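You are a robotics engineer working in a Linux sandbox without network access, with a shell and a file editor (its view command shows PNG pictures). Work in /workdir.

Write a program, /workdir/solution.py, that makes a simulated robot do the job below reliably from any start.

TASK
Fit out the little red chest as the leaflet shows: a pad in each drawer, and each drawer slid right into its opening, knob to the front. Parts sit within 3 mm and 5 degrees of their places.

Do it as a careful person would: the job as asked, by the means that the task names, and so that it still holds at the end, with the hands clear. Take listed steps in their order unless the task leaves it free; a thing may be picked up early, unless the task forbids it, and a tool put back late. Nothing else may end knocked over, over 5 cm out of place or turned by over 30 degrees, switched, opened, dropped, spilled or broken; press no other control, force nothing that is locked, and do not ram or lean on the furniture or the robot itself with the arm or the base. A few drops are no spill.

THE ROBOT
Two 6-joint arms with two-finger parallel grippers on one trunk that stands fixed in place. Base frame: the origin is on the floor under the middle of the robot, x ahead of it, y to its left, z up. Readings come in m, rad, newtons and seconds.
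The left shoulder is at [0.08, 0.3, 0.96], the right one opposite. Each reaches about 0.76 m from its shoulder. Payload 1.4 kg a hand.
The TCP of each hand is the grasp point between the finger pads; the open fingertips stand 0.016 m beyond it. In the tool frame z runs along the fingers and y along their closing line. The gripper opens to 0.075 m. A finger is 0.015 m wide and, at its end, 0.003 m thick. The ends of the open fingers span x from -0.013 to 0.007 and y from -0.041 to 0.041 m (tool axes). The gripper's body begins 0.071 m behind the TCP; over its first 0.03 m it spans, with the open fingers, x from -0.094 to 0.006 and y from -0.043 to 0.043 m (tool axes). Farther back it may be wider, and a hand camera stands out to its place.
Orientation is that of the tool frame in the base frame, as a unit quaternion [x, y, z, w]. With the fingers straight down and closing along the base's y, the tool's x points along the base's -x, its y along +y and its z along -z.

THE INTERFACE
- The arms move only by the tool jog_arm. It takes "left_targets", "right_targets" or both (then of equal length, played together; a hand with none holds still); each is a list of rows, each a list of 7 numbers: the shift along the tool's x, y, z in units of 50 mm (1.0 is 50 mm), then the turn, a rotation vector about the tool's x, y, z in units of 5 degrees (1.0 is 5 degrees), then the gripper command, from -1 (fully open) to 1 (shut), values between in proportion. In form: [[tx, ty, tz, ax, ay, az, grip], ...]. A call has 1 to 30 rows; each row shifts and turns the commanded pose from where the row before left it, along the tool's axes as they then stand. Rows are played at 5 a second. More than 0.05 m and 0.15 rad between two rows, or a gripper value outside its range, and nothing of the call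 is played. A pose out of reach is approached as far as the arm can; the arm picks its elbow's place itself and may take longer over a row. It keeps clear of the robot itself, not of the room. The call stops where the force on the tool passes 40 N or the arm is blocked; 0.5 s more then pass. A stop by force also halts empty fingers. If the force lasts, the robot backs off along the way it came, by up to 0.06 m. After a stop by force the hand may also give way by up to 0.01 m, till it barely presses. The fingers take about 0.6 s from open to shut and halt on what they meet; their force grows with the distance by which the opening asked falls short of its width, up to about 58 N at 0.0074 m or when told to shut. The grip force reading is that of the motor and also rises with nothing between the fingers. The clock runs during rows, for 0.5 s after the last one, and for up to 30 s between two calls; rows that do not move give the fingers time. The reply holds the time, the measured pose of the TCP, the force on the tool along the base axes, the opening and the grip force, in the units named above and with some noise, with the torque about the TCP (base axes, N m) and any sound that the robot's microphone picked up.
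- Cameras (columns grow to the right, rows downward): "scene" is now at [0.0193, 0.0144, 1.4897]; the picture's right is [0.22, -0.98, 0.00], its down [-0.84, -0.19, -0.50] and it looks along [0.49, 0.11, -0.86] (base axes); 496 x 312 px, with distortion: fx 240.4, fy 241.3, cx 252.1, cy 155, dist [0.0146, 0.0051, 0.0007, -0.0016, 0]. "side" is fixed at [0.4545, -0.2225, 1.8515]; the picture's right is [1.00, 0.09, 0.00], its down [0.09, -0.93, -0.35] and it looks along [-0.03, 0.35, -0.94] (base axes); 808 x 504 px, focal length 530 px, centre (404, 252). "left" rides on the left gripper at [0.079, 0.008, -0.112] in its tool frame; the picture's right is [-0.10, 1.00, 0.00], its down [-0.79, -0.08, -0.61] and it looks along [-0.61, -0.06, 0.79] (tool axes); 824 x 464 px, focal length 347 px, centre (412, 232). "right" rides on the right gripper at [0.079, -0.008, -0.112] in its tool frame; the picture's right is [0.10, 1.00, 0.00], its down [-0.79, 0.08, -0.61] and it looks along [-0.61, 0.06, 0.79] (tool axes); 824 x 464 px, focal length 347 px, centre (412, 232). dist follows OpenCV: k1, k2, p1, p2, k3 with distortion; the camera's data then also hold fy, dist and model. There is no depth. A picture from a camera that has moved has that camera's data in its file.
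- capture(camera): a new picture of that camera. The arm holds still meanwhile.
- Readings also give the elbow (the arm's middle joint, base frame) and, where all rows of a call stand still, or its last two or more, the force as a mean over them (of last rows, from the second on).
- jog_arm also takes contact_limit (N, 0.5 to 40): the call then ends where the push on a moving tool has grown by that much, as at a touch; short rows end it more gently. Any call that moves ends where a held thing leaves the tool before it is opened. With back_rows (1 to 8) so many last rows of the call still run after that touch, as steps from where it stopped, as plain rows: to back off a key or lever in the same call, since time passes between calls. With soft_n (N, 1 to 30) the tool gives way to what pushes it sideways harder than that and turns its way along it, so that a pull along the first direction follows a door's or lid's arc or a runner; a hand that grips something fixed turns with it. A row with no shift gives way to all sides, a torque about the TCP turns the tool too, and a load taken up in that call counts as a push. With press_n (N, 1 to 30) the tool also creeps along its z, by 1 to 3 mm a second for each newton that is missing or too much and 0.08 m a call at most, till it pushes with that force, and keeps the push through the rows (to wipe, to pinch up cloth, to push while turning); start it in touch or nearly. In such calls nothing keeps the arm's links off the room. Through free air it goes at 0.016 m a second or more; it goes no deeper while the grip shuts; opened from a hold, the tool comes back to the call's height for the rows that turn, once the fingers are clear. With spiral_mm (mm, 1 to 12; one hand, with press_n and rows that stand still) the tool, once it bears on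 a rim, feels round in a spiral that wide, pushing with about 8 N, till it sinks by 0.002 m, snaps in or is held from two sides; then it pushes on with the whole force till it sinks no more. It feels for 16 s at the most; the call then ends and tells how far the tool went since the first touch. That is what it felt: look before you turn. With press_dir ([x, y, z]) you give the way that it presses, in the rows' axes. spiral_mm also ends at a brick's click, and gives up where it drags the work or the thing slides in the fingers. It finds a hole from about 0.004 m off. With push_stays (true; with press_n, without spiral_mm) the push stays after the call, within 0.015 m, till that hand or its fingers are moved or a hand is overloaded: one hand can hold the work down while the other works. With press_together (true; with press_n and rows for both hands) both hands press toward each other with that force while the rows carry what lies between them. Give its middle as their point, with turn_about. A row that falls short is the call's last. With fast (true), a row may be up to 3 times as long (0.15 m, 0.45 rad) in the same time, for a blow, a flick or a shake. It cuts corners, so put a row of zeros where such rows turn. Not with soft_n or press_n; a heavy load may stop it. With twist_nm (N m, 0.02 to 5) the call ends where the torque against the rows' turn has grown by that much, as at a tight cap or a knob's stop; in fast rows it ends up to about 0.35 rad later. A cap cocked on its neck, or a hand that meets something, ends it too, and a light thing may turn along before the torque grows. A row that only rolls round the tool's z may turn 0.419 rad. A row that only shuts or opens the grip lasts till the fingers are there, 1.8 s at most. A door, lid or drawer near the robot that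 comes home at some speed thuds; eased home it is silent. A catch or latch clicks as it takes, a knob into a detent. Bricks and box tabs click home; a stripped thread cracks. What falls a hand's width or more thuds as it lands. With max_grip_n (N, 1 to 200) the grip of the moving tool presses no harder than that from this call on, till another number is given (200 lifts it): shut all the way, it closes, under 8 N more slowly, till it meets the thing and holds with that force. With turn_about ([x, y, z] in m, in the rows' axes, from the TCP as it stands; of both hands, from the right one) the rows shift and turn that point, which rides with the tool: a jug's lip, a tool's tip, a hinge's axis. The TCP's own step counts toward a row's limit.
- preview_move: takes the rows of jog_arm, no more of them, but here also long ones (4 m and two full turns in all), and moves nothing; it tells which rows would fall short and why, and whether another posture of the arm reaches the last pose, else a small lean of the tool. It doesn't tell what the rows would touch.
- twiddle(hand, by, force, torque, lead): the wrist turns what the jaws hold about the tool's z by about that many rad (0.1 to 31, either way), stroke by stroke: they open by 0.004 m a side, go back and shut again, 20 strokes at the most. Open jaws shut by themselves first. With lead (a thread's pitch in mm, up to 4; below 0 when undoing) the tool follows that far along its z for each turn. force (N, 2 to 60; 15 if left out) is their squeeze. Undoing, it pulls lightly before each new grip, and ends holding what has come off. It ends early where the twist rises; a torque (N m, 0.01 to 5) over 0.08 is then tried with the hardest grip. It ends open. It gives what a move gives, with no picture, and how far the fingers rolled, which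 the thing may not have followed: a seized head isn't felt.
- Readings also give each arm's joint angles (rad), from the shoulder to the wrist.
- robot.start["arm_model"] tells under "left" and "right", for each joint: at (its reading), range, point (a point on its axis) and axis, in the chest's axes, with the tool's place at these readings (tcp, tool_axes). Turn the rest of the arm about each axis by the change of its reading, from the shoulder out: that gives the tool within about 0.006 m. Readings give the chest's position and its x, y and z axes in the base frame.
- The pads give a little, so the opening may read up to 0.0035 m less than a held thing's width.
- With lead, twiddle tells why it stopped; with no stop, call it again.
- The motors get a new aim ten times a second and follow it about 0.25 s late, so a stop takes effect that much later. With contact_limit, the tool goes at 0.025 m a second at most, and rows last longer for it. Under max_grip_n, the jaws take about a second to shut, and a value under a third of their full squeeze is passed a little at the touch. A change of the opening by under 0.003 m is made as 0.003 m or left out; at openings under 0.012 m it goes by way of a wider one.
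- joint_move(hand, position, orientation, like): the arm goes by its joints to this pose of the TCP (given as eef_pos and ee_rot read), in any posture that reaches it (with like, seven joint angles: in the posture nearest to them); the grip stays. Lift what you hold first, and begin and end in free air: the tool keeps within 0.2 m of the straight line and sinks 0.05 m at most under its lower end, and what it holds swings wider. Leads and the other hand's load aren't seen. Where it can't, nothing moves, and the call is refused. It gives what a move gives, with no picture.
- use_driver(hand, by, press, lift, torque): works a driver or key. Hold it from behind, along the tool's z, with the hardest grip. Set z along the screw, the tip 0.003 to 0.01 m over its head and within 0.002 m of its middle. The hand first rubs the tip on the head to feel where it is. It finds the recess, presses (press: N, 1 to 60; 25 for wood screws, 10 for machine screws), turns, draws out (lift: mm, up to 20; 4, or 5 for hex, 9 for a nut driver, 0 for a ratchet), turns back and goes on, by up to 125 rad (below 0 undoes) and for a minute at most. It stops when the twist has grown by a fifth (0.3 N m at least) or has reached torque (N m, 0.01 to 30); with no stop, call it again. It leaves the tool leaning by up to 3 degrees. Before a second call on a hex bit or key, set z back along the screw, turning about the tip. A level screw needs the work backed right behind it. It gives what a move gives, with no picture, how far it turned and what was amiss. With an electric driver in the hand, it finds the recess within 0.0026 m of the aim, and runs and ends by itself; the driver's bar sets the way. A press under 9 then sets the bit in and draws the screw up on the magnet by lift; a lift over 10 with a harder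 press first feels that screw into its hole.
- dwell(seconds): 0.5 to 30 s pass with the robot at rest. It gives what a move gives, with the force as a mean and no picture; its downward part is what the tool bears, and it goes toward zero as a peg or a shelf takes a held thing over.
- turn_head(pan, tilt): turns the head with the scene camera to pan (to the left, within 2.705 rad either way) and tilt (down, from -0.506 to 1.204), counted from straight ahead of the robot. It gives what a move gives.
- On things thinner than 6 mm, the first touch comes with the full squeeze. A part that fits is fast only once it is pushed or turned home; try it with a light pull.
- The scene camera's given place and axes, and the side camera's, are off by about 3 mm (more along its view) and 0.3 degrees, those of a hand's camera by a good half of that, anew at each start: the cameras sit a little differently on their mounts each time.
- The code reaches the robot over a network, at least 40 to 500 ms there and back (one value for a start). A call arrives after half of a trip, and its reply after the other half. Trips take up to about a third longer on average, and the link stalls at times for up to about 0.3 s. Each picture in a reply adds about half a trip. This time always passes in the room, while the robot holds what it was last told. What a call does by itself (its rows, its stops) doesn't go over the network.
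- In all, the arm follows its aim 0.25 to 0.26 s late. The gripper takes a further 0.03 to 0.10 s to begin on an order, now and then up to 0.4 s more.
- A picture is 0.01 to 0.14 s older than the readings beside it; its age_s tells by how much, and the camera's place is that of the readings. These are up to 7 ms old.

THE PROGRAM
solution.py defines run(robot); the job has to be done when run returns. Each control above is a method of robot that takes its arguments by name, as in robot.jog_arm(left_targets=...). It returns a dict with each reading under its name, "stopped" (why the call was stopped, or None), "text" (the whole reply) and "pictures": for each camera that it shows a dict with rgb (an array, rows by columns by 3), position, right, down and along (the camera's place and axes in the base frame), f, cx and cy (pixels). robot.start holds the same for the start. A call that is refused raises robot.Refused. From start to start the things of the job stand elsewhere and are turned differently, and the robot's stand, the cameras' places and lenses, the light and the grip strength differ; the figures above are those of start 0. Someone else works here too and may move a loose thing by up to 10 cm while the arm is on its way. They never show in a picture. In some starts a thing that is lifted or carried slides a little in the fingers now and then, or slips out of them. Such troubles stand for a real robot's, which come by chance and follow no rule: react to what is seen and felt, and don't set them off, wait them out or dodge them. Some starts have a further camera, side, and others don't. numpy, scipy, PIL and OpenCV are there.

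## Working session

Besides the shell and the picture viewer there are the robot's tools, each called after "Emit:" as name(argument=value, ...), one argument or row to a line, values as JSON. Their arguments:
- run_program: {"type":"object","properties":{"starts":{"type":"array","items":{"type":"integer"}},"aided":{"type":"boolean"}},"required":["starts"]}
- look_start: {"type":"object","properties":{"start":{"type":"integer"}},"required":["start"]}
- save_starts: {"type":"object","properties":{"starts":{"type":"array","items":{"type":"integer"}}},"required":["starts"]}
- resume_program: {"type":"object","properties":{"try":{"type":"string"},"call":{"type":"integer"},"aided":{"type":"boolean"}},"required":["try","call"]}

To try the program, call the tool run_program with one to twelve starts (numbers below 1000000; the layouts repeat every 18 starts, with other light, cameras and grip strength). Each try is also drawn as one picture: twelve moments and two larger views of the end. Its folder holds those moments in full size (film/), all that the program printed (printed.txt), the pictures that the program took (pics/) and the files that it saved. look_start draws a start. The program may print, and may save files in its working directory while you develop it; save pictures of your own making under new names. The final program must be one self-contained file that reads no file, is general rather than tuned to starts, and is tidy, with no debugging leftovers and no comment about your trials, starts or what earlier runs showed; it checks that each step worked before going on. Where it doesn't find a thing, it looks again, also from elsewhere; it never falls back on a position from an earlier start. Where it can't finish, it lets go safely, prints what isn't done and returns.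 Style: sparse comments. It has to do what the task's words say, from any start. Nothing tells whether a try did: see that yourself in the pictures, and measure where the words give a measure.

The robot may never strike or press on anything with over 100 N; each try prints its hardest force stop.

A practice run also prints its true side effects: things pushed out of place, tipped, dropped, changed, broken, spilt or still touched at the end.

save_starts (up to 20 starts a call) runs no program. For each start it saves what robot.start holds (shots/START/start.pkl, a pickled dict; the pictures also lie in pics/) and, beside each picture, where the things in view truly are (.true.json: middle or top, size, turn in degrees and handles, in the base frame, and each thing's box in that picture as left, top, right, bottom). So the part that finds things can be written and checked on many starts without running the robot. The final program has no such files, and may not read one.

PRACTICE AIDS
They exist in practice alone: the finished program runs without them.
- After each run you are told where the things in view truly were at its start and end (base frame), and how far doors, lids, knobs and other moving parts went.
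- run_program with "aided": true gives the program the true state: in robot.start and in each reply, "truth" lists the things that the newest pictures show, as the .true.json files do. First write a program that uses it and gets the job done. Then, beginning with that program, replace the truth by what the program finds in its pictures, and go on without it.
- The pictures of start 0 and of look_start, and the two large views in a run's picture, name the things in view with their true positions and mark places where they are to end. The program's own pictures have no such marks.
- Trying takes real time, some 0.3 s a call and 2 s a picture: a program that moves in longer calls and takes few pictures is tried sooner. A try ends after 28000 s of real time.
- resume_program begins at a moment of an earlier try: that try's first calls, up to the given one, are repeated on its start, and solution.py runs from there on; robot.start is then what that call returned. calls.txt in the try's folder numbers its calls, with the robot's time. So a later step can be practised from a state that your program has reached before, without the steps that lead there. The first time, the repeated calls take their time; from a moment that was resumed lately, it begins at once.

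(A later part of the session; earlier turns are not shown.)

```bash
cd /workdir; cat src/d_*.py src/e_*.py src/f_*.py
```

```text
# ---------------------------------------------------------------- arms

UPPER, FORE, FORE_BEND, WRIST, HAND, HAND_OFFSET = 0.264, 0.2522, 0.2403, 0.074, 0.1662, 0.0446
LOW = np.array([-2.58, -1.536, 0.36, -1.536, 0.035, -2.059])
HIGH = np.array([2.58, 2.059, 3.054, 1.536, 3.107, 2.059])
PARK = np.array([-1.15, -0.1, 1.85, 1.3, np.pi / 2, 0.0])
WIDEST, GRIP_N = 0.075, 10
FAST, STEADY, SLOW, CREEP = 0.03, 0.018, 0.008, 0.002


class Trouble(Exception):
    """A step went otherwise than planned; the table has to be looked at anew."""


def tool(yaw, lean, side=0.0):
    """Fingers down with the camera looking along yaw; lean points them that way, side to its left."""
    return rz(yaw) @ rx(side) @ ry(np.pi - lean)


def camera_pose(picture):
    u, _, v = np.linalg.svd(np.c_[picture["right"], picture["down"], picture["along"]])
    return pose(u @ v, picture["position"])


def finger_balls():
    balls = []
    for z in (15, 8, 1, -8, -18, -28, -39, -50):
        far = np.interp(z, (-67, -43, 1, 16), (-60, -54, -23, -9))
        thick = np.interp(z, (-50, -5, 16), (25, 9, 2))
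        balls += [(2, 1, z, 1), (2, thick - 1, z, 1), (far + 1, 1, z, 1), (far / 2, 0.8 * thick - 1, z, 1)]
    return np.array(balls) / 1000


FINGER_BALLS = finger_balls()
HAND_BALLS = np.vstack([grid((-82, -57, -32, -7), (-31, 0, 31), (-78,), (13,)),
                        grid((-44.6,), (0,), (-120, -166), (38,)), grid((30, 55), (0,), (-124,), (14,)),
                        [(80, 0, -114, 22), (90, 0, -128, 22)]]) / 1000


def hand_balls(opening):
    finger = FINGER_BALLS + (0, opening / 2, 0, 0)
    return np.vstack([finger, finger * (1, -1, 1, 1), HAND_BALLS])


def placed(T, balls):
    points = apply(T.astype(np.float32), balls[:, :3].astype(np.float32))
    return np.concatenate([points, np.broadcast_to(balls[:, 3:], points.shape[:-1] + (1,))], -1, dtype=np.float32)


class Arm:
    """An arm in the head camera's map. Its joint offsets are learnt from what its camera sees."""

    def __init__(self, robot, name):
        self.robot, self.name, self.side = robot, name, SIDE[name]
        self.base = np.array([0.06, 0.3 * self.side, 0.96])
        self.offset = np.zeros(9)
        self.doubt = np.diag(np.square([0.01, 0.018, 0.025, 0.045, 0.035, 0.055, 0.005, 0.005, 0.002]))
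        self.read(robot.start)
        self.aim, self.heading, self.trim = self.q.copy(), np.zeros(6), np.zeros((2, 6))
        self.span, self.load, self.held = WIDEST, None, None
        self.lens = robot.start["pictures"][name]
        self.mount = inv(self.pose) @ camera_pose(self.lens)

    def read(self, reply):
        self.q = np.delete(reply[self.name + "_joint angles"], 2)
        self.opening = reply[self.name + "_opening"]

    def chain(self, q, offset):
        """Poses of the elbow, the wrist and the tool."""
        a, b, c, d, e, f = np.moveaxis(q + offset[:6], -1, 0)
        elbow = shift(*(self.base + offset[6:])) @ rz(-self.side * a) @ shift(0.02) @ ry(b) @ shift(z=UPPER) @ ry(c)
        wrist = elbow @ ry(-FORE_BEND) @ shift(z=FORE) @ ry(FORE_BEND + d)
        hand = wrist @ shift(z=WRIST) @ rx(self.side * (np.pi / 2 - e)) @ rz(-self.side * f)
        return elbow, wrist, hand @ shift(HAND_OFFSET, 0, HAND)

    def forward(self, q):
        return self.chain(q, self.offset)[2]

    @property
    def pose(self):
        return self.forward(self.q)

    def joints(self, T):
        """Joint readings for tool poses, and the slack left to the limits (below 0: out of reach)."""
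        x, y, z = np.moveaxis((T @ (-HAND_OFFSET, 0, -HAND, 1))[..., :3] - self.base - self.offset[6:], -1, 0)
        yaw = np.arctan2(y, x)
        A = rz(-yaw) @ T
        pitch = np.arctan2(A[..., 0, 2], A[..., 2, 2]) % (2 * np.pi)
        side = -np.arcsin(np.clip(A[..., 1, 2], -1, 1))
        roll = np.arctan2(A[..., 1, 0], A[..., 1, 1])
        r, z = np.hypot(x, y) - 0.02 - WRIST * np.sin(pitch), z - WRIST * np.cos(pitch)
        bend = np.arccos(np.clip((r * r + z * z - UPPER ** 2 - FORE ** 2) / (2 * UPPER * FORE), -1, 1))
        lift = np.arctan2(r, z) - np.arctan2(FORE * np.sin(bend), UPPER + FORE * np.cos(bend))
        q = np.stack([-self.side * yaw, lift, bend + FORE_BEND, pitch - lift - bend - FORE_BEND,
                      np.pi / 2 - self.side * side, -self.side * roll], -1) - self.offset[:6]
        return q, np.minimum((q - LOW) * (1, 1, 0.25, 1, 1, 1), HIGH - q).min(-1) - 0.02

    def nearest(self, T):
        return np.clip(self.joints(T)[0], LOW + (0.04, 0.04, 0.2, 0.04, 0.04, 0.04), HIGH - 0.04)

    def carried(self, T):
        """The load as items, with the tool at T."""
        return self.load.squeezed().items(T @ self.held) if self.load else []

    def solids(self):
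        """Convex solids that cover the arm, as another camera sees it."""
        elbow, wrist, _ = (T[:3, 3] for T in self.chain(self.q, self.offset))
        cube, balls = grid(*[(-1, 1)] * 3), placed(self.pose, hand_balls(self.opening))
        links = [np.vstack([a + 0.06 * cube, b + 0.06 * cube]) for a, b in ((self.base, elbow), (elbow, wrist))]
        links.append((balls[:, None, :3] + (balls[:, None, 3:] + 0.008) * cube).reshape(-1, 3))
        return links + [corners(*item, 0.008) for item in self.carried(self.pose)]

    def balls(self, q, opening):
        """Balls (x, y, z, radius) that fill the hand and the forearm."""
        elbow, wrist, hand = self.chain(q, self.offset)
        forearm = grid([0], [0], (0.13, 0.19, FORE), [0.036])
        return np.concatenate([placed(hand, hand_balls(opening)), placed(elbow @ ry(-FORE_BEND), forearm)], -2)

    def friction(self, q, heading):
        """How far the command has to lead each joint to move it that way."""
        reach = UPPER * np.sin(q[1]) + FORE * np.sin(q[1] + q[2] - FORE_BEND)
        band = np.array([0.0035, 0.002 + 0.024 * max(reach, 0.2), 0.0065, 0.004, 0.0045, 0.004])
        return heading * band + np.where(heading > 0, *self.trim)

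    def play(self, aims, free):
        poses = self.chain(np.vstack([self.aim, aims]), np.zeros(9))[2]
        rows = to_vector(inv(poses[:-1]) @ poses[1:]) / np.repeat((0.05, np.radians(5)), 3)
        rows = np.c_[rows, np.full(len(rows), 1 - 2 * self.span / WIDEST)]
        for first in range(0, len(rows), 30):
            reply = self.robot.jog_arm(**{self.name + "_targets": rows[first:first + 30].tolist()},
                                       max_grip_n=GRIP_N)
            self.read(reply)
            self.aim = aims[first:first + 30][-1]
            if reply["stopped"] or free and gap(self.forward(self.aim), self.pose)[0] > 0.035:
                self.aim = self.q.copy()
                raise Trouble(f"the {self.name} arm was stopped: {reply['stopped']}")

    def follow(self, corners, pace, free=True):
        """Move the joints through these corners, the tool going pace metres a row."""
        aims, aim, last = [], self.aim, self.q
        asked = np.zeros(6, bool)
        for corner in corners:
            samples = self.forward(np.linspace(last, corner, 9))
            way, angle = gap(samples[:-1], samples[1:])
            count = int(max(8 * way.max() / pace, 8 * angle.max() / min(0.1, 8 * pace),
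                            abs(corner - last).max() / min(0.08, 8 * pace))) + 1
            moving = abs(corner - last) > 0.0008
            self.heading = np.where(moving, np.sign(corner - last), self.heading)
            asked |= moving
            for q in np.linspace(last, corner, count + 1)[1:]:
                aim = np.where(asked, q + self.friction(q, self.heading), aim)
                aims.append(aim)
            last = corner
        self.play(np.array(aims + aims[-1:] * (pace > SLOW)), free)
        if free:
            J = to_vector(inv(self.pose) @ self.forward(self.q + 1e-4 * np.eye(6))) * np.repeat((1e4, 1e3), 3)
            miss = self.aim - self.q - self.friction(last, self.heading)
            miss = np.linalg.solve(J @ J.T + 0.1 ** 2 * np.eye(6), J @ J.T @ miss).clip(-0.008, 0.008) * asked
            self.trim = np.clip(self.trim + 0.55 * miss * [self.heading > 0, self.heading < 0], -0.02, 0.02)

    def line(self, poses, pace, free=True):
        """Move the tool straight from pose to pose."""
        path, last = [], self.pose
        for T in poses:
            way, angle = gap(last, T)
            step = to_vector(inv(last) @ T)
            count = int(max(way / max(2 * pace, 0.01), angle / 0.1)) + 1
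            path += [last @ from_vector(step * (i + 1) / count) for i in range(count)]
            last = T
        q, slack = self.joints(np.array(path))
        if slack.min() < -0.015:
            raise Trouble(f"out of the {self.name} arm's reach")
        self.follow(q, pace, free)

    def settle(self, T, within=0.001):
        for _ in range(4):
            way, angle = gap(self.pose, T)
            if way < within and angle < 8 * within:
                break
            self.line([T], SLOW)

    def grip(self, span):
        self.span = span
        for _ in range(6):
            before = self.opening
            with contextlib.suppress(Trouble):
                self.play(np.tile(self.aim, (2, 1)), False)
            if abs(self.opening - span) < 0.001 or abs(self.opening - before) < 0.0005:
                break

    def park(self):
        """End a move to the parking place by its joints, which also sets the command anew."""
        T = self.chain(PARK, np.zeros(9))[2]
        turn = Rotation.from_matrix(T[:3, :3]).as_quat().tolist()
        self.read(self.robot.joint_move(hand=self.name, position=T[:3, 3].tolist(), orientation=turn,
                                        like=np.insert(PARK, 2, 0.0).tolist()))
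        self.aim = PARK.copy()

    def view(self, picture, T, opening):
        fingers = [(FINGER + (0, opening / 2, 0)) * (1, s, 1) for s in (1, -1)]
        return View(picture, T @ self.mount, [apply(T, solid) for solid in [BODY] + fingers], T[:2, 3])

    def look(self):
        for _ in range(3):
            picture = self.robot.capture(camera=self.name)["pictures"][self.name]
            if gap(camera_pose(picture), self.chain(self.q, np.zeros(9))[2] @ self.mount)[0] < 0.0015:
                break
            self.read(self.robot.dwell(seconds=0.5))
        return self.view(picture, self.pose, self.opening)

    @functools.lru_cache(maxsize=None)
    def window(self, opening):
        """What the fingers leave open of the picture, in the tool's frame."""
        return self.view(self.lens, pose(), opening)

    def learn(self, seen, mapped, scatter):
        """Correct the joint offsets by a thing that stands on the table; returns its pose after that."""
        def place(offset):
            T = self.chain(self.q, offset)[2] @ relative
            return np.r_[T[:3, 3] - mapped[:3, 3], rotvec(T @ inv(mapped))]

        relative = inv(self.pose) @ seen
        miss = place(self.offset)
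        H = np.stack([place(self.offset + 1e-4 * step) - miss for step in np.eye(9)], 1) / 1e-4
        noise = np.hypot((0.003, 0.003, 0.001, 0.006, 0.006, 0.03), 1.5 * scatter)
        if np.hypot(*miss[:2]) > 0.025 or abs(miss[5]) > 0.2:
            noise[[0, 1, 5]] = 1.0
        self.doubt += np.diag([0.002 ** 2] * 6 + [0.0005 ** 2] * 3)
        gain = self.doubt @ H.T @ np.linalg.inv(H @ self.doubt @ H.T + np.diag(noise ** 2))
        self.offset, self.doubt = self.offset - gain @ miss, self.doubt - gain @ H @ self.doubt
        return self.pose @ relative


# ---------------------------------------------------------------- the table and what is on it

STEP = 0.01
GROUND = grid(np.arange(80) * STEP + 0.1, np.arange(160) * STEP - 0.8)
WITHIN_REACH = np.hypot(GROUND[:, 0] - 0.06, abs(GROUND[:, 1]) - 0.3) < 0.85
IN_DRAWER = shift(z=0.003)


def home(cell):
    return shift(CELL_X * (-1, 1)[cell % 2], FRONT + 0.045, CELL_Z[cell // 2])


def corners(kind, T, margin=0.0):
    if kind == "leaflet":
        w, h = LEAFLET_SIZE
        board = apply(rx(np.pi / 2 - LEAFLET_LEAN), grid((-w / 2, w / 2), (0, h), [0.0]))
        return apply(T, np.vstack([board, grid((-w / 2, w / 2), [0.193], [0.0])]))
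    return apply(T, grid(*zip(SHAPES[kind].lo.min(0) - margin, SHAPES[kind].hi.max(0) + margin)))


@functools.lru_cache(maxsize=None)
def outline(kind):
    """Small balls round a thing's sides."""
    (w, d), h = SHAPES[kind].half - 0.003, SHAPES[kind].height - 0.003
    heights = np.linspace(0.003, h, 4 if kind == "chest" else 2)
    balls = [grid((-w, w), np.linspace(-d, d, 7), heights, [0.003]),
             grid(np.linspace(-w, w, int(w / 0.007))[1:-1], (-d, d), heights, [0.003])]
    return np.vstack(balls + [[(0, -0.054, 0.015, 0.007)]] * (kind in DRAWERS))


def box_distance(balls, T, half):
    """Least distance of each row of balls from a box."""
    top = T[2, 3] + abs(T[2, :3]) @ half
    low = (balls[..., 2] - balls[..., 3]).reshape(-1, balls.shape[-2]).min(0) < top + 0.04
    balls = balls[..., low, :]
    out = abs((balls[..., :3] - T[:3, 3].astype(np.float32)) @ T[:3, :3].astype(np.float32)) - np.float32(half)
    x, y, z = np.moveaxis(np.maximum(out, 0), -1, 0)
    return (np.sqrt(x * x + y * y + z * z) - balls[..., 3]).min(-1, initial=0.04)


class Thing:
    """A thing of the job, with what is inside it; T is None while it is held or its place is unknown."""

    def __init__(self, kind, inside=()):
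        self.kind, self.inside, self.T, self.last = kind, list(inside), None, None

    def lose(self):
        self.last, self.T = self.T, None

    def squeezed(self):
        return Thing(IN_HAND[self.kind], self.inside)

    def items(self, T=None):
        T = self.T if T is None else T
        return [(self.kind, T)] + [(kind, T @ place) for kind, place in self.inside]

    def distance(self, balls):
        found = []
        for kind, T in self.items():
            shape = SHAPES[kind]
            if kind == self.kind or kind in DRAWERS:
                found.append(box_distance(balls, T @ shift(z=shape.height / 2), np.r_[shape.half, shape.height / 2]))
            if kind in DRAWERS:
                found.append(box_distance(balls, T @ shift(0, -0.0525, 0.015), np.array([0.006, 0.0075, 0.006])))
        return np.min(found, 0)


class World:
    """Where the leaflet, the chest and the loose parts are, and where the table top is bare."""

    def __init__(self):
        self.leaflet = self.ground = self.bare = None
        self.chest, self.drawers = Thing("chest"), [Thing(kind) for kind in DRAWERS]
        self.parts = self.drawers + [Thing(kind) for kind in PADS]
        self.out = []

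    def set_in(self, cell, out):
        """Note that this cell's drawer is in the chest and stands out by so much."""
        self.out[cell:cell + 1] = [out]
        self.parts = [part for part in self.parts if part is not self.drawers[cell]]
        self.chest.inside = [item for i, out in enumerate(self.out)
                             for item in self.drawers[i].items(home(i) @ shift(y=-out))]

    def things(self, *but):
        return [thing for thing in [self.chest] + self.parts if thing.T is not None and thing not in but]

    def items(self, *but):
        return [item for thing in self.things(*but) for item in thing.items()]

    def spots(self):
        keep = WITHIN_REACH.copy()
        if self.leaflet is not None:
            local = apply(inv(self.leaflet), np.c_[GROUND, np.zeros(len(GROUND))])
            keep &= (local[:, 1] < -0.015) | (abs(local[:, 0]) > 0.225)
        if self.ground is not None:
            keep &= cv2.dilate(self.bare, np.ones((9, 9), np.uint8)).ravel() > 0
        return GROUND[keep]

    def map_ground(self, view):
        """Find how far each spot lies inside the bare table top; the job's things count as bare."""
        light, tint = tones(cv2.GaussianBlur(view.rgb, (0, 0), 0.7))
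        bare = (np.linalg.norm(tint, axis=2) < 0.035) & (light > -0.55) & (light < 0.4)
        bare = np.maximum(bare * view.open, 1 - view.beside([corners(*item, 0.008) for item in self.items()], 2))
        bare = view.sample(bare, view.project(np.c_[GROUND, np.full(len(GROUND), TABLE)])) > 0.7
        bare = bare.reshape(80, 160).astype(np.uint8)
        cells = np.round((np.vstack([corners(*item) for item in self.items()])[:, :2] - GROUND[0]) / STEP)
        known = cv2.fillConvexPoly(np.zeros_like(bare), cv2.convexHull(cells[:, ::-1].astype(np.int32)), 1)
        bare = cv2.morphologyEx(bare | known, cv2.MORPH_OPEN, np.ones((5, 5), np.uint8)) | known
        labels = cv2.connectedComponents(bare, connectivity=4)[1]
        bare = (labels == labels[known > 0][0]) & (cv2.distanceTransform(1 - known, cv2.DIST_L2, 5) * STEP < 0.14)
        self.ground = np.maximum(cv2.distanceTransform(bare.astype(np.uint8), cv2.DIST_L2, 5) * STEP, 0.03 * known)
        self.ground = self.ground.astype(np.float32)
        self.bare = cv2.dilate(np.float32(self.ground > 0), np.ones((7, 7), np.uint8))

    def footing(self, kind, places):
        """How far inside the bare table top a thing would stand at these places."""
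        cells = (corners(kind, places)[..., :2] - GROUND[0]) / STEP
        return View.sample(self.ground, cells[..., ::-1]).min(-1)

    def room(self, balls):
        """Distance of each row of balls from the robot's beam and from the leaflet."""
        found = box_distance(balls, shift(0.05, 0, 0.85), np.array([0.115, 0.42, 0.05]))
        if self.leaflet is not None:
            board = self.leaflet @ rx(np.pi / 2 - LEAFLET_LEAN) @ shift(0, LEAFLET_SIZE[1] / 2, -0.04)
            found = np.minimum(found, box_distance(balls, board, np.r_[np.divide(LEAFLET_SIZE, 2), 0.04] + 0.008))
        return found

    def headroom(self, balls):
        """Height of each row of balls over the table, or over what may lie beyond its bare part."""
        height = balls[..., 2] - balls[..., 3] - TABLE
        if self.ground is not None:
            cells = (balls[..., :2] - GROUND[0]) / STEP
            height = height - 0.05 * (1 - View.sample(self.bare, cells[..., ::-1]))
        return height.min(-1)

    def clearance(self, balls, *but):
        return np.min([self.room(balls)] + [thing.distance(balls) for thing in self.things(*but)], 0)


# ---------------------------------------------------------------- the hand's paths round the things

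SHUT, PUSH_HEIGHT = 0.002, 0.026
TIP = shift(0.003, 0, -0.016)


def grasp_pose(tips, end, lean, back):
    """The tool in a part's frame: fingers on its long sides, the camera facing that end of it."""
    sin, cos = np.sin(lean), np.cos(lean)
    at = shift(0, -end * (back + 0.010 * sin + 0.003 * cos), tips + 0.016 * cos + 0.003 * sin)
    return at @ tool(end * np.pi / 2, lean)


DRAWER_STYLES = [(1, 0.55, 0.03), (1, 0.75, 0.03), (1, 0.3, 0.03), (1, 0.3, 0), (1, 0.55, 0), (1, 0, 0),
                 (-1, 0.55, 0.03), (-1, 0.75, 0.03), (-1, 0.3, 0.03), (-1, 0.3, 0), (-1, 0.55, 0), (-1, 0, 0)]
PAD_STYLES = [(end, *style) for end in (1, -1)
              for style in ((0.3, 0), (0.55, 0), (0, 0), (0.3, 0.02), (0.55, 0.02), (0.8, 0.02))]
GRASPS = {**dict.fromkeys(DRAWERS, np.array([grasp_pose(0.007, *style) for style in DRAWER_STYLES])),
          **dict.fromkeys(PADS, np.array([grasp_pose(0.010, *style) for style in PAD_STYLES]))}
OPENING = {**dict.fromkeys(DRAWERS, 0.072), **dict.fromkeys(PADS, 0.066)}
SLIDING_GRASPS = 2


def descent(T):
    return np.stack([raised(T, 0.035), T], -3)


def filling(end):
    """A pad's poses in its drawer's frame: one end dips in and finds its wall, then the other follows."""
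    inside, depth, pitch = np.array([(0.008, -0.018, 0.2), (0.008, 0.008, 0.2), (-0.002, 0.008, 0.2),
                                     (-0.004, 0.007, 0)]).T
    return shift(0, end * (0.042 - inside), 0.030 - depth) @ rx(-end * pitch) @ shift(y=-end * 0.0415)


FILLINGS = np.array([filling(end) @ rz(yaw) for end in (1, -1) for yaw in (0, np.pi)])


def sliding(cell, side):
    """A drawer's poses in the chest's frame: a lower corner enters first and settles into the cell's."""
    wall, depth, floor, yaw, pitch = np.array([
        (0.005, -0.022, 0.006, 0.13, 0.12), (0.005, -0.008, 0.005, 0.13, 0.12), (0.005, 0.005, 0.005, 0.13, 0.12),
        (0.001, 0.005, -0.001, 0.13, 0.12), (-0.0015, 0.009, -0.001, 0.13, 0.1), (-0.001, 0.015, -0.001, 0.04, 0.05),
        (0.0, 0.026, 0.0, 0, 0.01), (0.0007, 0.053, 0.0005, 0, 0)]).T
    corner = home(cell) @ shift(side * (CELL_HALF - wall), depth - 0.045, floor)
    return corner @ rz(side * yaw) @ rx(pitch) @ shift(-side * 0.028, -0.045)


SLIDINGS = np.array([[sliding(cell, side) for side in (1, -1)] for cell in range(4)])


def poking(cell, out):
    """The tool's poses in the chest's frame as the edge of the shut fingers pushes a knob home."""
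    fingers = tool(np.pi / 2, np.array([[0.6], [0.78]])) @ shift(0.016, 0, -0.0085)
    return home(cell) @ shift(0, np.array([-out - 0.014, 0.006]) - 0.060, 0.015) @ fingers


def pointing(yaw, lean, roll):
    """The tool with the tip of its shut fingers at the origin."""
    return tool(yaw, lean) @ rz(roll) @ TIP


def push_hands():
    """Tool poses that touch the plane x = 0 with the fingertips alone."""
    hands = raised(pointing(*grid((0, 0.7, -0.7), (0.25, 0.5, 0.78), (0, 0.9, -0.9, 1.7, -1.7, np.pi)).T), PUSH_HEIGHT)
    x, _, z, r = np.moveaxis(placed(hands, hand_balls(SHUT)), -1, 0)
    low, high = (np.where(part, x + r, -1).max(1) for part in (z < 0.045, (z > 0.06) & (z - r < 0.1)))
    return (shift(-low) @ hands)[(high < low - 0.001) & ((z - r).min(1) > 0.018)]


def push_strokes():
    """Places on the chest's back and sides to push at, and how the chest then moves (vx, vy, turn)."""
    frames, twists = [], []
    for yaw, depth, width in ((-np.pi / 2, 0.047, 0.048), (0, 0.0635, 0.032), (np.pi, 0.0635, 0.032)):
        for aside, slant in ((0, 0), (1, 0), (1, 0.3), (-1, 0), (-1, -0.3)):
            frames.append(rz(yaw) @ shift(-depth, aside * width))
            force = rz(yaw + slant)[:2, 0]
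            turn = (frames[-1][0, 3] * force[1] - frames[-1][1, 3] * force[0]) / 0.05 ** 2
            twists.append(np.r_[force, turn] / np.hypot(1 / 0.035, turn / 0.45))
    return np.array(frames), np.array(twists)


PUSH_HANDS, (PUSH_FRAMES, PUSH_TWISTS) = push_hands(), push_strokes()


def pushed(twist, share):
    vx, vy, turn = np.moveaxis(twist * np.asarray(share)[..., None], -1, 0)
    return rz(turn / 2) @ shift(vx * np.sinc(turn / 2 / np.pi), vy * np.sinc(turn / 2 / np.pi)) @ rz(turn / 2)
```

```bash
cd /workdir; cat src/g_*.py src/h_*.py
```

```text
# ---------------------------------------------------------------- getting about and looking

HEAD = ((0.0, 1.05), (0.55, 1.0), (-0.55, 1.0), (0.0, 0.8))
STANDS = grid(np.arange(-0.04, 0.13, 0.02), (0, -0.04, 0.04, -0.08, 0.08), (0.02, 0.04, 0.06, 0.09, 0.13),
              (0, -0.25, 0.25))
MOUTHS = np.vstack([apply(home(cell), grid((-0.012, 0, 0.012), [-0.045], (0.012, 0.02))) for cell in range(4)])
CROSS = np.vstack([grid([0], [FRONT], np.linspace(0.025, 0.08, 8)), grid(np.linspace(-0.05, 0.05, 12), [FRONT], [0.0535])])


class Observer:
    """Keeps the map of the table, and moves the hands through it."""

    def __init__(self, robot):
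        self.robot, self.world = robot, World()
        self.arms, self.busy = [Arm(robot, name) for name in SIDE], None
        self.front_known = False

    def space(self, arm, q):
        """Clearance of the arm and its load at each row of joint readings."""
        balls = arm.balls(q, arm.opening)
        if arm.load:
            balls = np.concatenate([balls, placed(arm.forward(q) @ arm.held, outline(arm.load.kind))], -2)
        return np.minimum(self.world.clearance(balls), self.world.headroom(balls))

    def travel(self, arm, goal):
        """Take the arm to these joint readings by a clear way, with its load kept low."""
        if self.busy not in (None, arm):
            self.park(self.busy)
        self.busy = arm
        ends = arm.forward(np.array([arm.q, goal]))
        routes = []
        for height in TABLE + np.array([0.0, 0.06, 0.08, 0.11, 0.14, 0.19, 0.26, 0.34]):
            first, last = arm.nearest(raised(ends, np.maximum(height - ends[:, 2, 3], 0)))
            middle = arm.forward((first + last) / 2)
            outward = (middle[:3, 3] - arm.base) * (1, 1, 0)
            for share in (0, -0.12, -0.25, -0.4, 0.12, 0.25):
                routes.append([arm.q, first, arm.nearest(pose(p=share * outward) @ middle), last, goal])
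        routes = np.array(routes)
        q = np.concatenate([np.linspace(routes[:, i], routes[:, i + 1], n, axis=1)
                            for i, n in enumerate((6, 20, 20, 6))], 1)
        space, poses = np.array([self.space(arm, row) for row in q]), arm.forward(q)
        way, angle = gap(poses[:, :-1], poses[:, 1:])
        wanted = np.minimum(*[space[0, i] + 0.15 * gap(poses, poses[0, i])[0] for i in (0, -1)]).clip(0, 0.028)
        toll = 1 + (np.maximum(wanted - space, 0) / 0.003) ** 2 + 20 * bool(arm.load) * (poses[..., 2, 3] - TABLE)
        cost = ((way + 0.05 * angle) * toll[:, 1:]).sum(1)
        cost[space.min(1) < min(0.006, space[0, 0] - 0.002, space[0, -1] - 0.002)] = np.inf
        if cost.min() == np.inf:
            raise Trouble(f"no clear way for the {arm.name} arm")
        _, first, middle, last, _ = routes[cost.argmin()]
        for corners in ([first], [middle, last], [goal]):
            if abs(corners[-1] - arm.q).max() > 0.02:
                arm.follow(corners, STEADY if arm.load else FAST)

    def park(self, arm):
        self.travel(arm, PARK)
        arm.park()
        self.busy = None

    def head_view(self, pan, tilt):
        self.robot.turn_head(pan=pan, tilt=tilt)
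        picture = self.robot.capture(camera="scene")["pictures"]["scene"]
        return View(picture, camera_pose(picture), [BEAM] + (self.busy.solids() if self.busy else []), (0.45, 0))

    def in_view(self, view, thing):
        """The share of the thing's top that the picture can show."""
        shape = SHAPES[thing.kind]
        points = apply(thing.T, grid(*np.linspace(-shape.half, shape.half, 5).T, [shape.height]))
        clear = cast(view.origin, points - view.origin, self.world.items(thing))[0] > 1
        return np.mean(clear * view.sample(view.open, view.project(points)))

    def review(self, view):
        """Check each thing that the head can see against the map; returns those that are gone."""
        gone = []
        for thing in self.world.things():
            if self.in_view(view, thing) > 0.7:
                T, support, _ = fit(view, thing, flat(thing.T), self.world.items(thing), LEVEL)
                place = np.array([[*T[:2, 3], yaw_of(T)]])
                if support + rate(view, thing.kind, place, view.open)[0] < 0.8:
                    gone.append(thing)
                elif np.any(np.array(gap(T, thing.T)) > (0.006, 0.08)):
                    thing.T = flat(T)
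        for thing in gone:
            thing.lose()
        return gone

    def find(self, view, spread):
        """Look for all that is missing from the map in this picture; returns whether some still is."""
        world = self.world
        for thing in [world.chest] + world.parts:
            if thing.T is None:
                solids = [corners(other.kind, other.T) for other in world.things()]
                if world.leaflet is not None and thing is not world.chest:
                    solids.append(corners("leaflet", world.leaflet))
                T = locate(view, thing, world.spots(), view.open * view.beside(solids), world.items(), spread)
                if T is not None:
                    thing.T = flat(T if thing.last is None else facing(T, thing.last))
                    if thing.kind in DRAWERS and knob_lead(view, thing, world.items(thing)) < -0.1:
                        thing.T = turned(thing.T)
        return any(thing.T is None for thing in [world.chest] + world.parts)

    def survey(self):
        """Bring the map up to date, looking from elsewhere for what the head doesn't show at once."""
        world = self.world
        if self.busy:
            self.park(self.busy)
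        for angles in HEAD:
            view = self.head_view(*angles)
            if world.leaflet is None:
                spots = grid(np.arange(0.4, 1.0, 0.025), np.arange(-0.6, 0.6, 0.025))
                found = search(view, "leaflet", spots, view.open, 2)
                world.leaflet = found[0][1] if found and found[0][0] > 0.45 else None
            if angles == HEAD[0]:
                self.review(view)
                overview = view
            if not self.find(view, LEVEL):
                break
        if world.ground is None and world.things():
            world.map_ground(overview)

    def viewpoint(self, arm, near, points, hidden_by):
        """Cost and joint readings of the place by the tool pose near that best shows these points."""
        back, aside, up, lean = STANDS.T
        steps = apply(rz(np.arctan2(-near[0, 1], near[1, 1])), np.c_[-back, aside, up])
        poses = pose(p=steps) @ near @ ry(-lean)
        q, slack = arm.joints(poses)
        window = arm.window(round(arm.opening, 2))
        local = apply(inv(poses), points)
        shown = window.sample(window.open, window.project(local))
        cost = 1.5 * np.linalg.norm(local.mean(1) - window.origin, axis=1) + 1.2 * gap(poses, near)[0] + abs(lean) / 4
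        best = np.argsort(cost - shown.mean(1) + 9 * (slack < 0.04))[:150]
        best = best[(slack[best] > 0.04) & (self.space(arm, q[best]) > 0.014)][:60]
        for i in best:
            eye = (poses[i] @ arm.mount)[:3, 3]
            cost[i] -= np.mean(shown[i] * (cast(eye, points - eye, hidden_by + arm.carried(poses[i]))[0] > 0.99))
        return min(((cost[i], q[i]) for i in best), key=lambda option: option[0], default=(np.inf, None))

    def measure(self, arm, view, thing):
        """Set the thing's pose, and the arm's offsets, by this picture from the hand."""
        others = self.world.items(thing) + arm.carried(arm.pose)
        spots = thing.T[:2, 3] + grid(*[np.linspace(-0.04, 0.04, 11)] * 2)
        starts = [thing.T] + [facing(T, thing.T) for _, T in search(view, thing.kind, spots, view.open, 2)]
        T, support, scatter = max((fit(view, thing, T, others, ROUGH) for T in starts), key=lambda f: f[1])
        if support < 0.3:
            raise Trouble(f"the {thing.kind} part isn't where it was")
        thing.T = arm.learn(T, flat(thing.T), scatter)
        view.move(arm.pose @ arm.mount)

    def inspect(self, arm, thing, near):
        """Measure a thing with the hand close to where it is going to work on it."""
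        points = apply(thing.T, SHAPES[thing.kind].edge[::9])
        cost, q = self.viewpoint(arm, near, points, self.world.items(thing))
        if q is None:
            raise Trouble(f"the {arm.name} hand can't get a look at the {thing.kind} part")
        self.travel(arm, q)
        view = arm.look()
        self.measure(arm, view, thing)
        return view

    def find_front(self):
        """Look at one of the chest's long faces from close by, to tell its front from its back."""
        chest, options = self.world.chest, []
        for arm, T, yaw in itertools.product(self.arms, (chest.T, turned(chest.T)), (0, 0.6, -0.6, 1.0, -1.0)):
            near = T @ shift(0, FRONT, 0.05) @ rz(np.pi / 2 + yaw) @ shift(-0.06) @ tool(0, 0.3)
            points = apply(T, MOUTHS + (0, 0.008, 0))
            options.append((*self.viewpoint(arm, near, points, [("chest", T)] + self.world.items(chest)), arm, T))
        cost, q, arm, T = min(options, key=lambda option: option[0])
        if q is None:
            raise Trouble("no hand can get a look at the chest")
        self.travel(arm, q)
        view, chest.T = arm.look(), turned(T)
        self.measure(arm, view, chest)
        pixels = [view.project(apply(turned(chest.T), points)) for points in (MOUTHS, CROSS)]
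        mouths, cross = (np.log(view.sample(view.rgb, p)[view.sample(view.open, p) > 0.99] + 0.03) for p in pixels)
        contrast = np.median(abs(mouths - np.median(cross, 0)).max(1))
        if contrast > 0.2:
            chest.T = turned(chest.T)
            self.measure(arm, view, chest)
        self.front_known = True


# ---------------------------------------------------------------- handling

class Handler(Observer):
    """The single actions. Each measures first, checks what it did, and raises Trouble if that is amiss."""

    def reach(self, arm, T):
        q, slack = arm.joints(T)
        if slack < 0:
            raise Trouble(f"out of the {arm.name} arm's reach")
        self.travel(arm, q)

    def holding(self, arm):
        return abs(arm.opening - 2 * SHAPES[IN_HAND[arm.load.kind]].half[0]) < 0.009

    def regard(self, arm, view):
        """Find the load between the fingers anew, as it may have slid."""
        T, support, _ = fit(view, arm.load.squeezed(), arm.pose @ arm.held, self.world.items(), GRIPPED)
        if support < 0.25 or not self.holding(arm):
            raise Trouble(f"the {arm.load.kind} part isn't held as it should be")
        arm.held = inv(arm.pose) @ T

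    def release(self, arm, T):
        """Open the fingers; their load is then taken to be at T."""
        thing, arm.load = arm.load, None
        arm.grip(OPENING[thing.kind] - 0.004)
        thing.T = T

    def withdraw(self, arm):
        arm.follow([arm.nearest(raised(arm.pose, 0.04))], SLOW)

    def pick(self, arm, thing, grasp):
        arm.grip(OPENING[thing.kind])
        view = self.inspect(arm, thing, thing.T @ grasp)
        if thing.kind in DRAWERS and knob_lead(view, thing, self.world.items(thing)) < -0.15:
            thing.T = turned(thing.T)
            raise Trouble(f"the {thing.kind} drawer's knob is at its other end")
        above, at = descent(thing.T @ grasp)
        if self.world.clearance(placed(at, hand_balls(arm.opening)), thing) < 0.001:
            raise Trouble(f"no room for the fingers at the {thing.kind} part")
        self.reach(arm, above)
        arm.line([at], SLOW)
        if gap(arm.pose, at)[0] > 0.009:
            raise Trouble(f"the fingers met something at the {thing.kind} part")
        arm.settle(at, 0.002)
        held = inv(arm.pose) @ thing.T
        arm.grip(0.0)
        arm.load, arm.held = thing, held
        thing.lose()
        if not self.holding(arm):
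            raise Trouble(f"the fingers missed the {thing.kind} part")
        arm.line([above], SLOW)
        self.regard(arm, arm.look())

    def put(self, arm, place):
        self.reach(arm, raised(place, 0.03) @ inv(arm.held))
        self.regard(arm, arm.look())
        arm.line([raised(place, 0.008) @ inv(arm.held)], SLOW)
        arm.line([raised(place, -0.001) @ inv(arm.held)], CREEP, False)
        self.release(arm, flat(arm.pose @ arm.held))
        self.withdraw(arm)

    def drag(self, arm, thing, hand, place):
        """Draw a part over the table with the fingertips on it."""
        arm.grip(SHUT)
        self.inspect(arm, thing, thing.T @ shift(z=0.04) @ hand)
        start, end = thing.T @ hand, pose(p=place[:3, 3] - flat(thing.T)[:3, 3]) @ thing.T @ hand
        self.reach(arm, raised(start, 0.045))
        arm.line([raised(start, 0.004)], SLOW)
        arm.line([raised(start, -0.005)], CREEP, False)
        thing.last, thing.T = place, None
        arm.line([raised(end, -0.005)], 2 * CREEP, False)
        arm.line([raised(arm.pose, 0.008)], CREEP, False)
        self.withdraw(arm)

    def push(self, arm, stroke, hand, count):
        """Push the chest low down at one spot, the fingertips following that spot as it turns."""
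        chest = self.world.chest
        arm.grip(SHUT)
        yaw = np.arctan2(*(chest.T[:3, 3] - arm.base)[1::-1])
        self.inspect(arm, chest, pose(p=chest.T[:3, 3]) @ rz(yaw) @ shift(-0.09, 0, 0.07) @ tool(0, 0.3))
        states = chest.T @ pushed(PUSH_TWISTS[stroke], np.linspace(0, count, 4 * count + 1))
        frames = states @ PUSH_FRAMES[stroke]
        self.reach(arm, frames[0] @ shift(-0.016) @ hand)
        arm.line([frames[0] @ shift(-0.002) @ hand], SLOW)
        chest.T = states[len(states) // 2]
        arm.line(frames @ shift(0.002) @ hand, 2 * CREEP, False)
        chest.T = states[-1]
        arm.line([frames[-1] @ shift(-0.018) @ hand], SLOW)

    def fill(self, arm, drawer, filling):
        """Set the held pad into the drawer, and see that it lies on the drawer's floor."""
        pad = arm.load
        self.regard(arm, self.inspect(arm, drawer, drawer.T @ filling[0] @ inv(arm.held)))
        self.reach(arm, drawer.T @ filling[0] @ inv(arm.held))
        self.regard(arm, arm.look())
        path = drawer.T @ filling @ inv(arm.held)
        arm.settle(path[0], 0.002)
        arm.line(path[1:2], SLOW)
        arm.settle(path[1], 0.002)
        arm.line(path[2:], CREEP, False)
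        self.release(arm, None)
        self.withdraw(arm)
        drawer.inside = [(pad.kind, IN_DRAWER)]
        self.world.parts.remove(pad)
        view = self.inspect(arm, drawer, path[-1])
        seat = drawer.T @ IN_DRAWER
        T, support, _ = fit(view, pad, seat, self.world.items(drawer) + [(drawer.kind, drawer.T)], NEAR)

    def slide(self, arm, cell, sliding):
        """Slide the held drawer more than half way into its cell."""
        world, chest = self.world, self.world.chest
        self.regard(arm, self.inspect(arm, chest, chest.T @ sliding[0] @ inv(arm.held)))
        self.reach(arm, chest.T @ sliding[0] @ inv(arm.held))
        for stage in (slice(1, 2), slice(2, 6), slice(6, 8)):
            view = arm.look()
            self.regard(arm, view)
            T, support, _ = fit(view, chest, chest.T, arm.carried(arm.pose), NEAR)
            chest.T = T
            path = chest.T @ sliding[stage] @ inv(arm.held)
            arm.line(path, CREEP, False)
            if stage.start == 1:
                arm.settle(path[0])
        self.release(arm, None)
        world.set_in(cell, 0.038)
        arm.line([raised(arm.pose, 0.012), pose(p=0.03 * UP - 0.02 * chest.T[:3, 1]) @ arm.pose], SLOW)

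    def gauge(self, arm, cell, near):
        """Measure how far the drawers in the chest stand out."""
        world, chest = self.world, self.world.chest
        view = self.inspect(arm, chest, near)
        for i, drawer in enumerate(world.drawers[:len(world.out)]):
            others = [item for item in chest.items() if item[0] not in (drawer.kind, *PADS)]
            T, support, _ = fit(view, drawer, chest.T @ home(i) @ shift(y=-world.out[i]), others, DRAWN)
            if support > 0.3:
                world.set_in(i, -(inv(chest.T @ home(i)) @ T)[1, 3])

    def poke(self, arm, cell, style):
        """Push a drawer home by its knob."""
        world, chest = self.world, self.world.chest
        arm.grip(SHUT)
        self.gauge(arm, cell, chest.T @ poking(cell, world.out[cell])[style, 0])
        start, end = chest.T @ poking(cell, world.out[cell])[style]
        self.reach(arm, start)
        arm.settle(start)
        arm.line([end], 1.5 * CREEP, False)
        world.set_in(cell, 0.0)
        arm.line([pose(p=-0.025 * chest.T[:3, 1]) @ end], SLOW)
        self.gauge(arm, cell, arm.pose)
```

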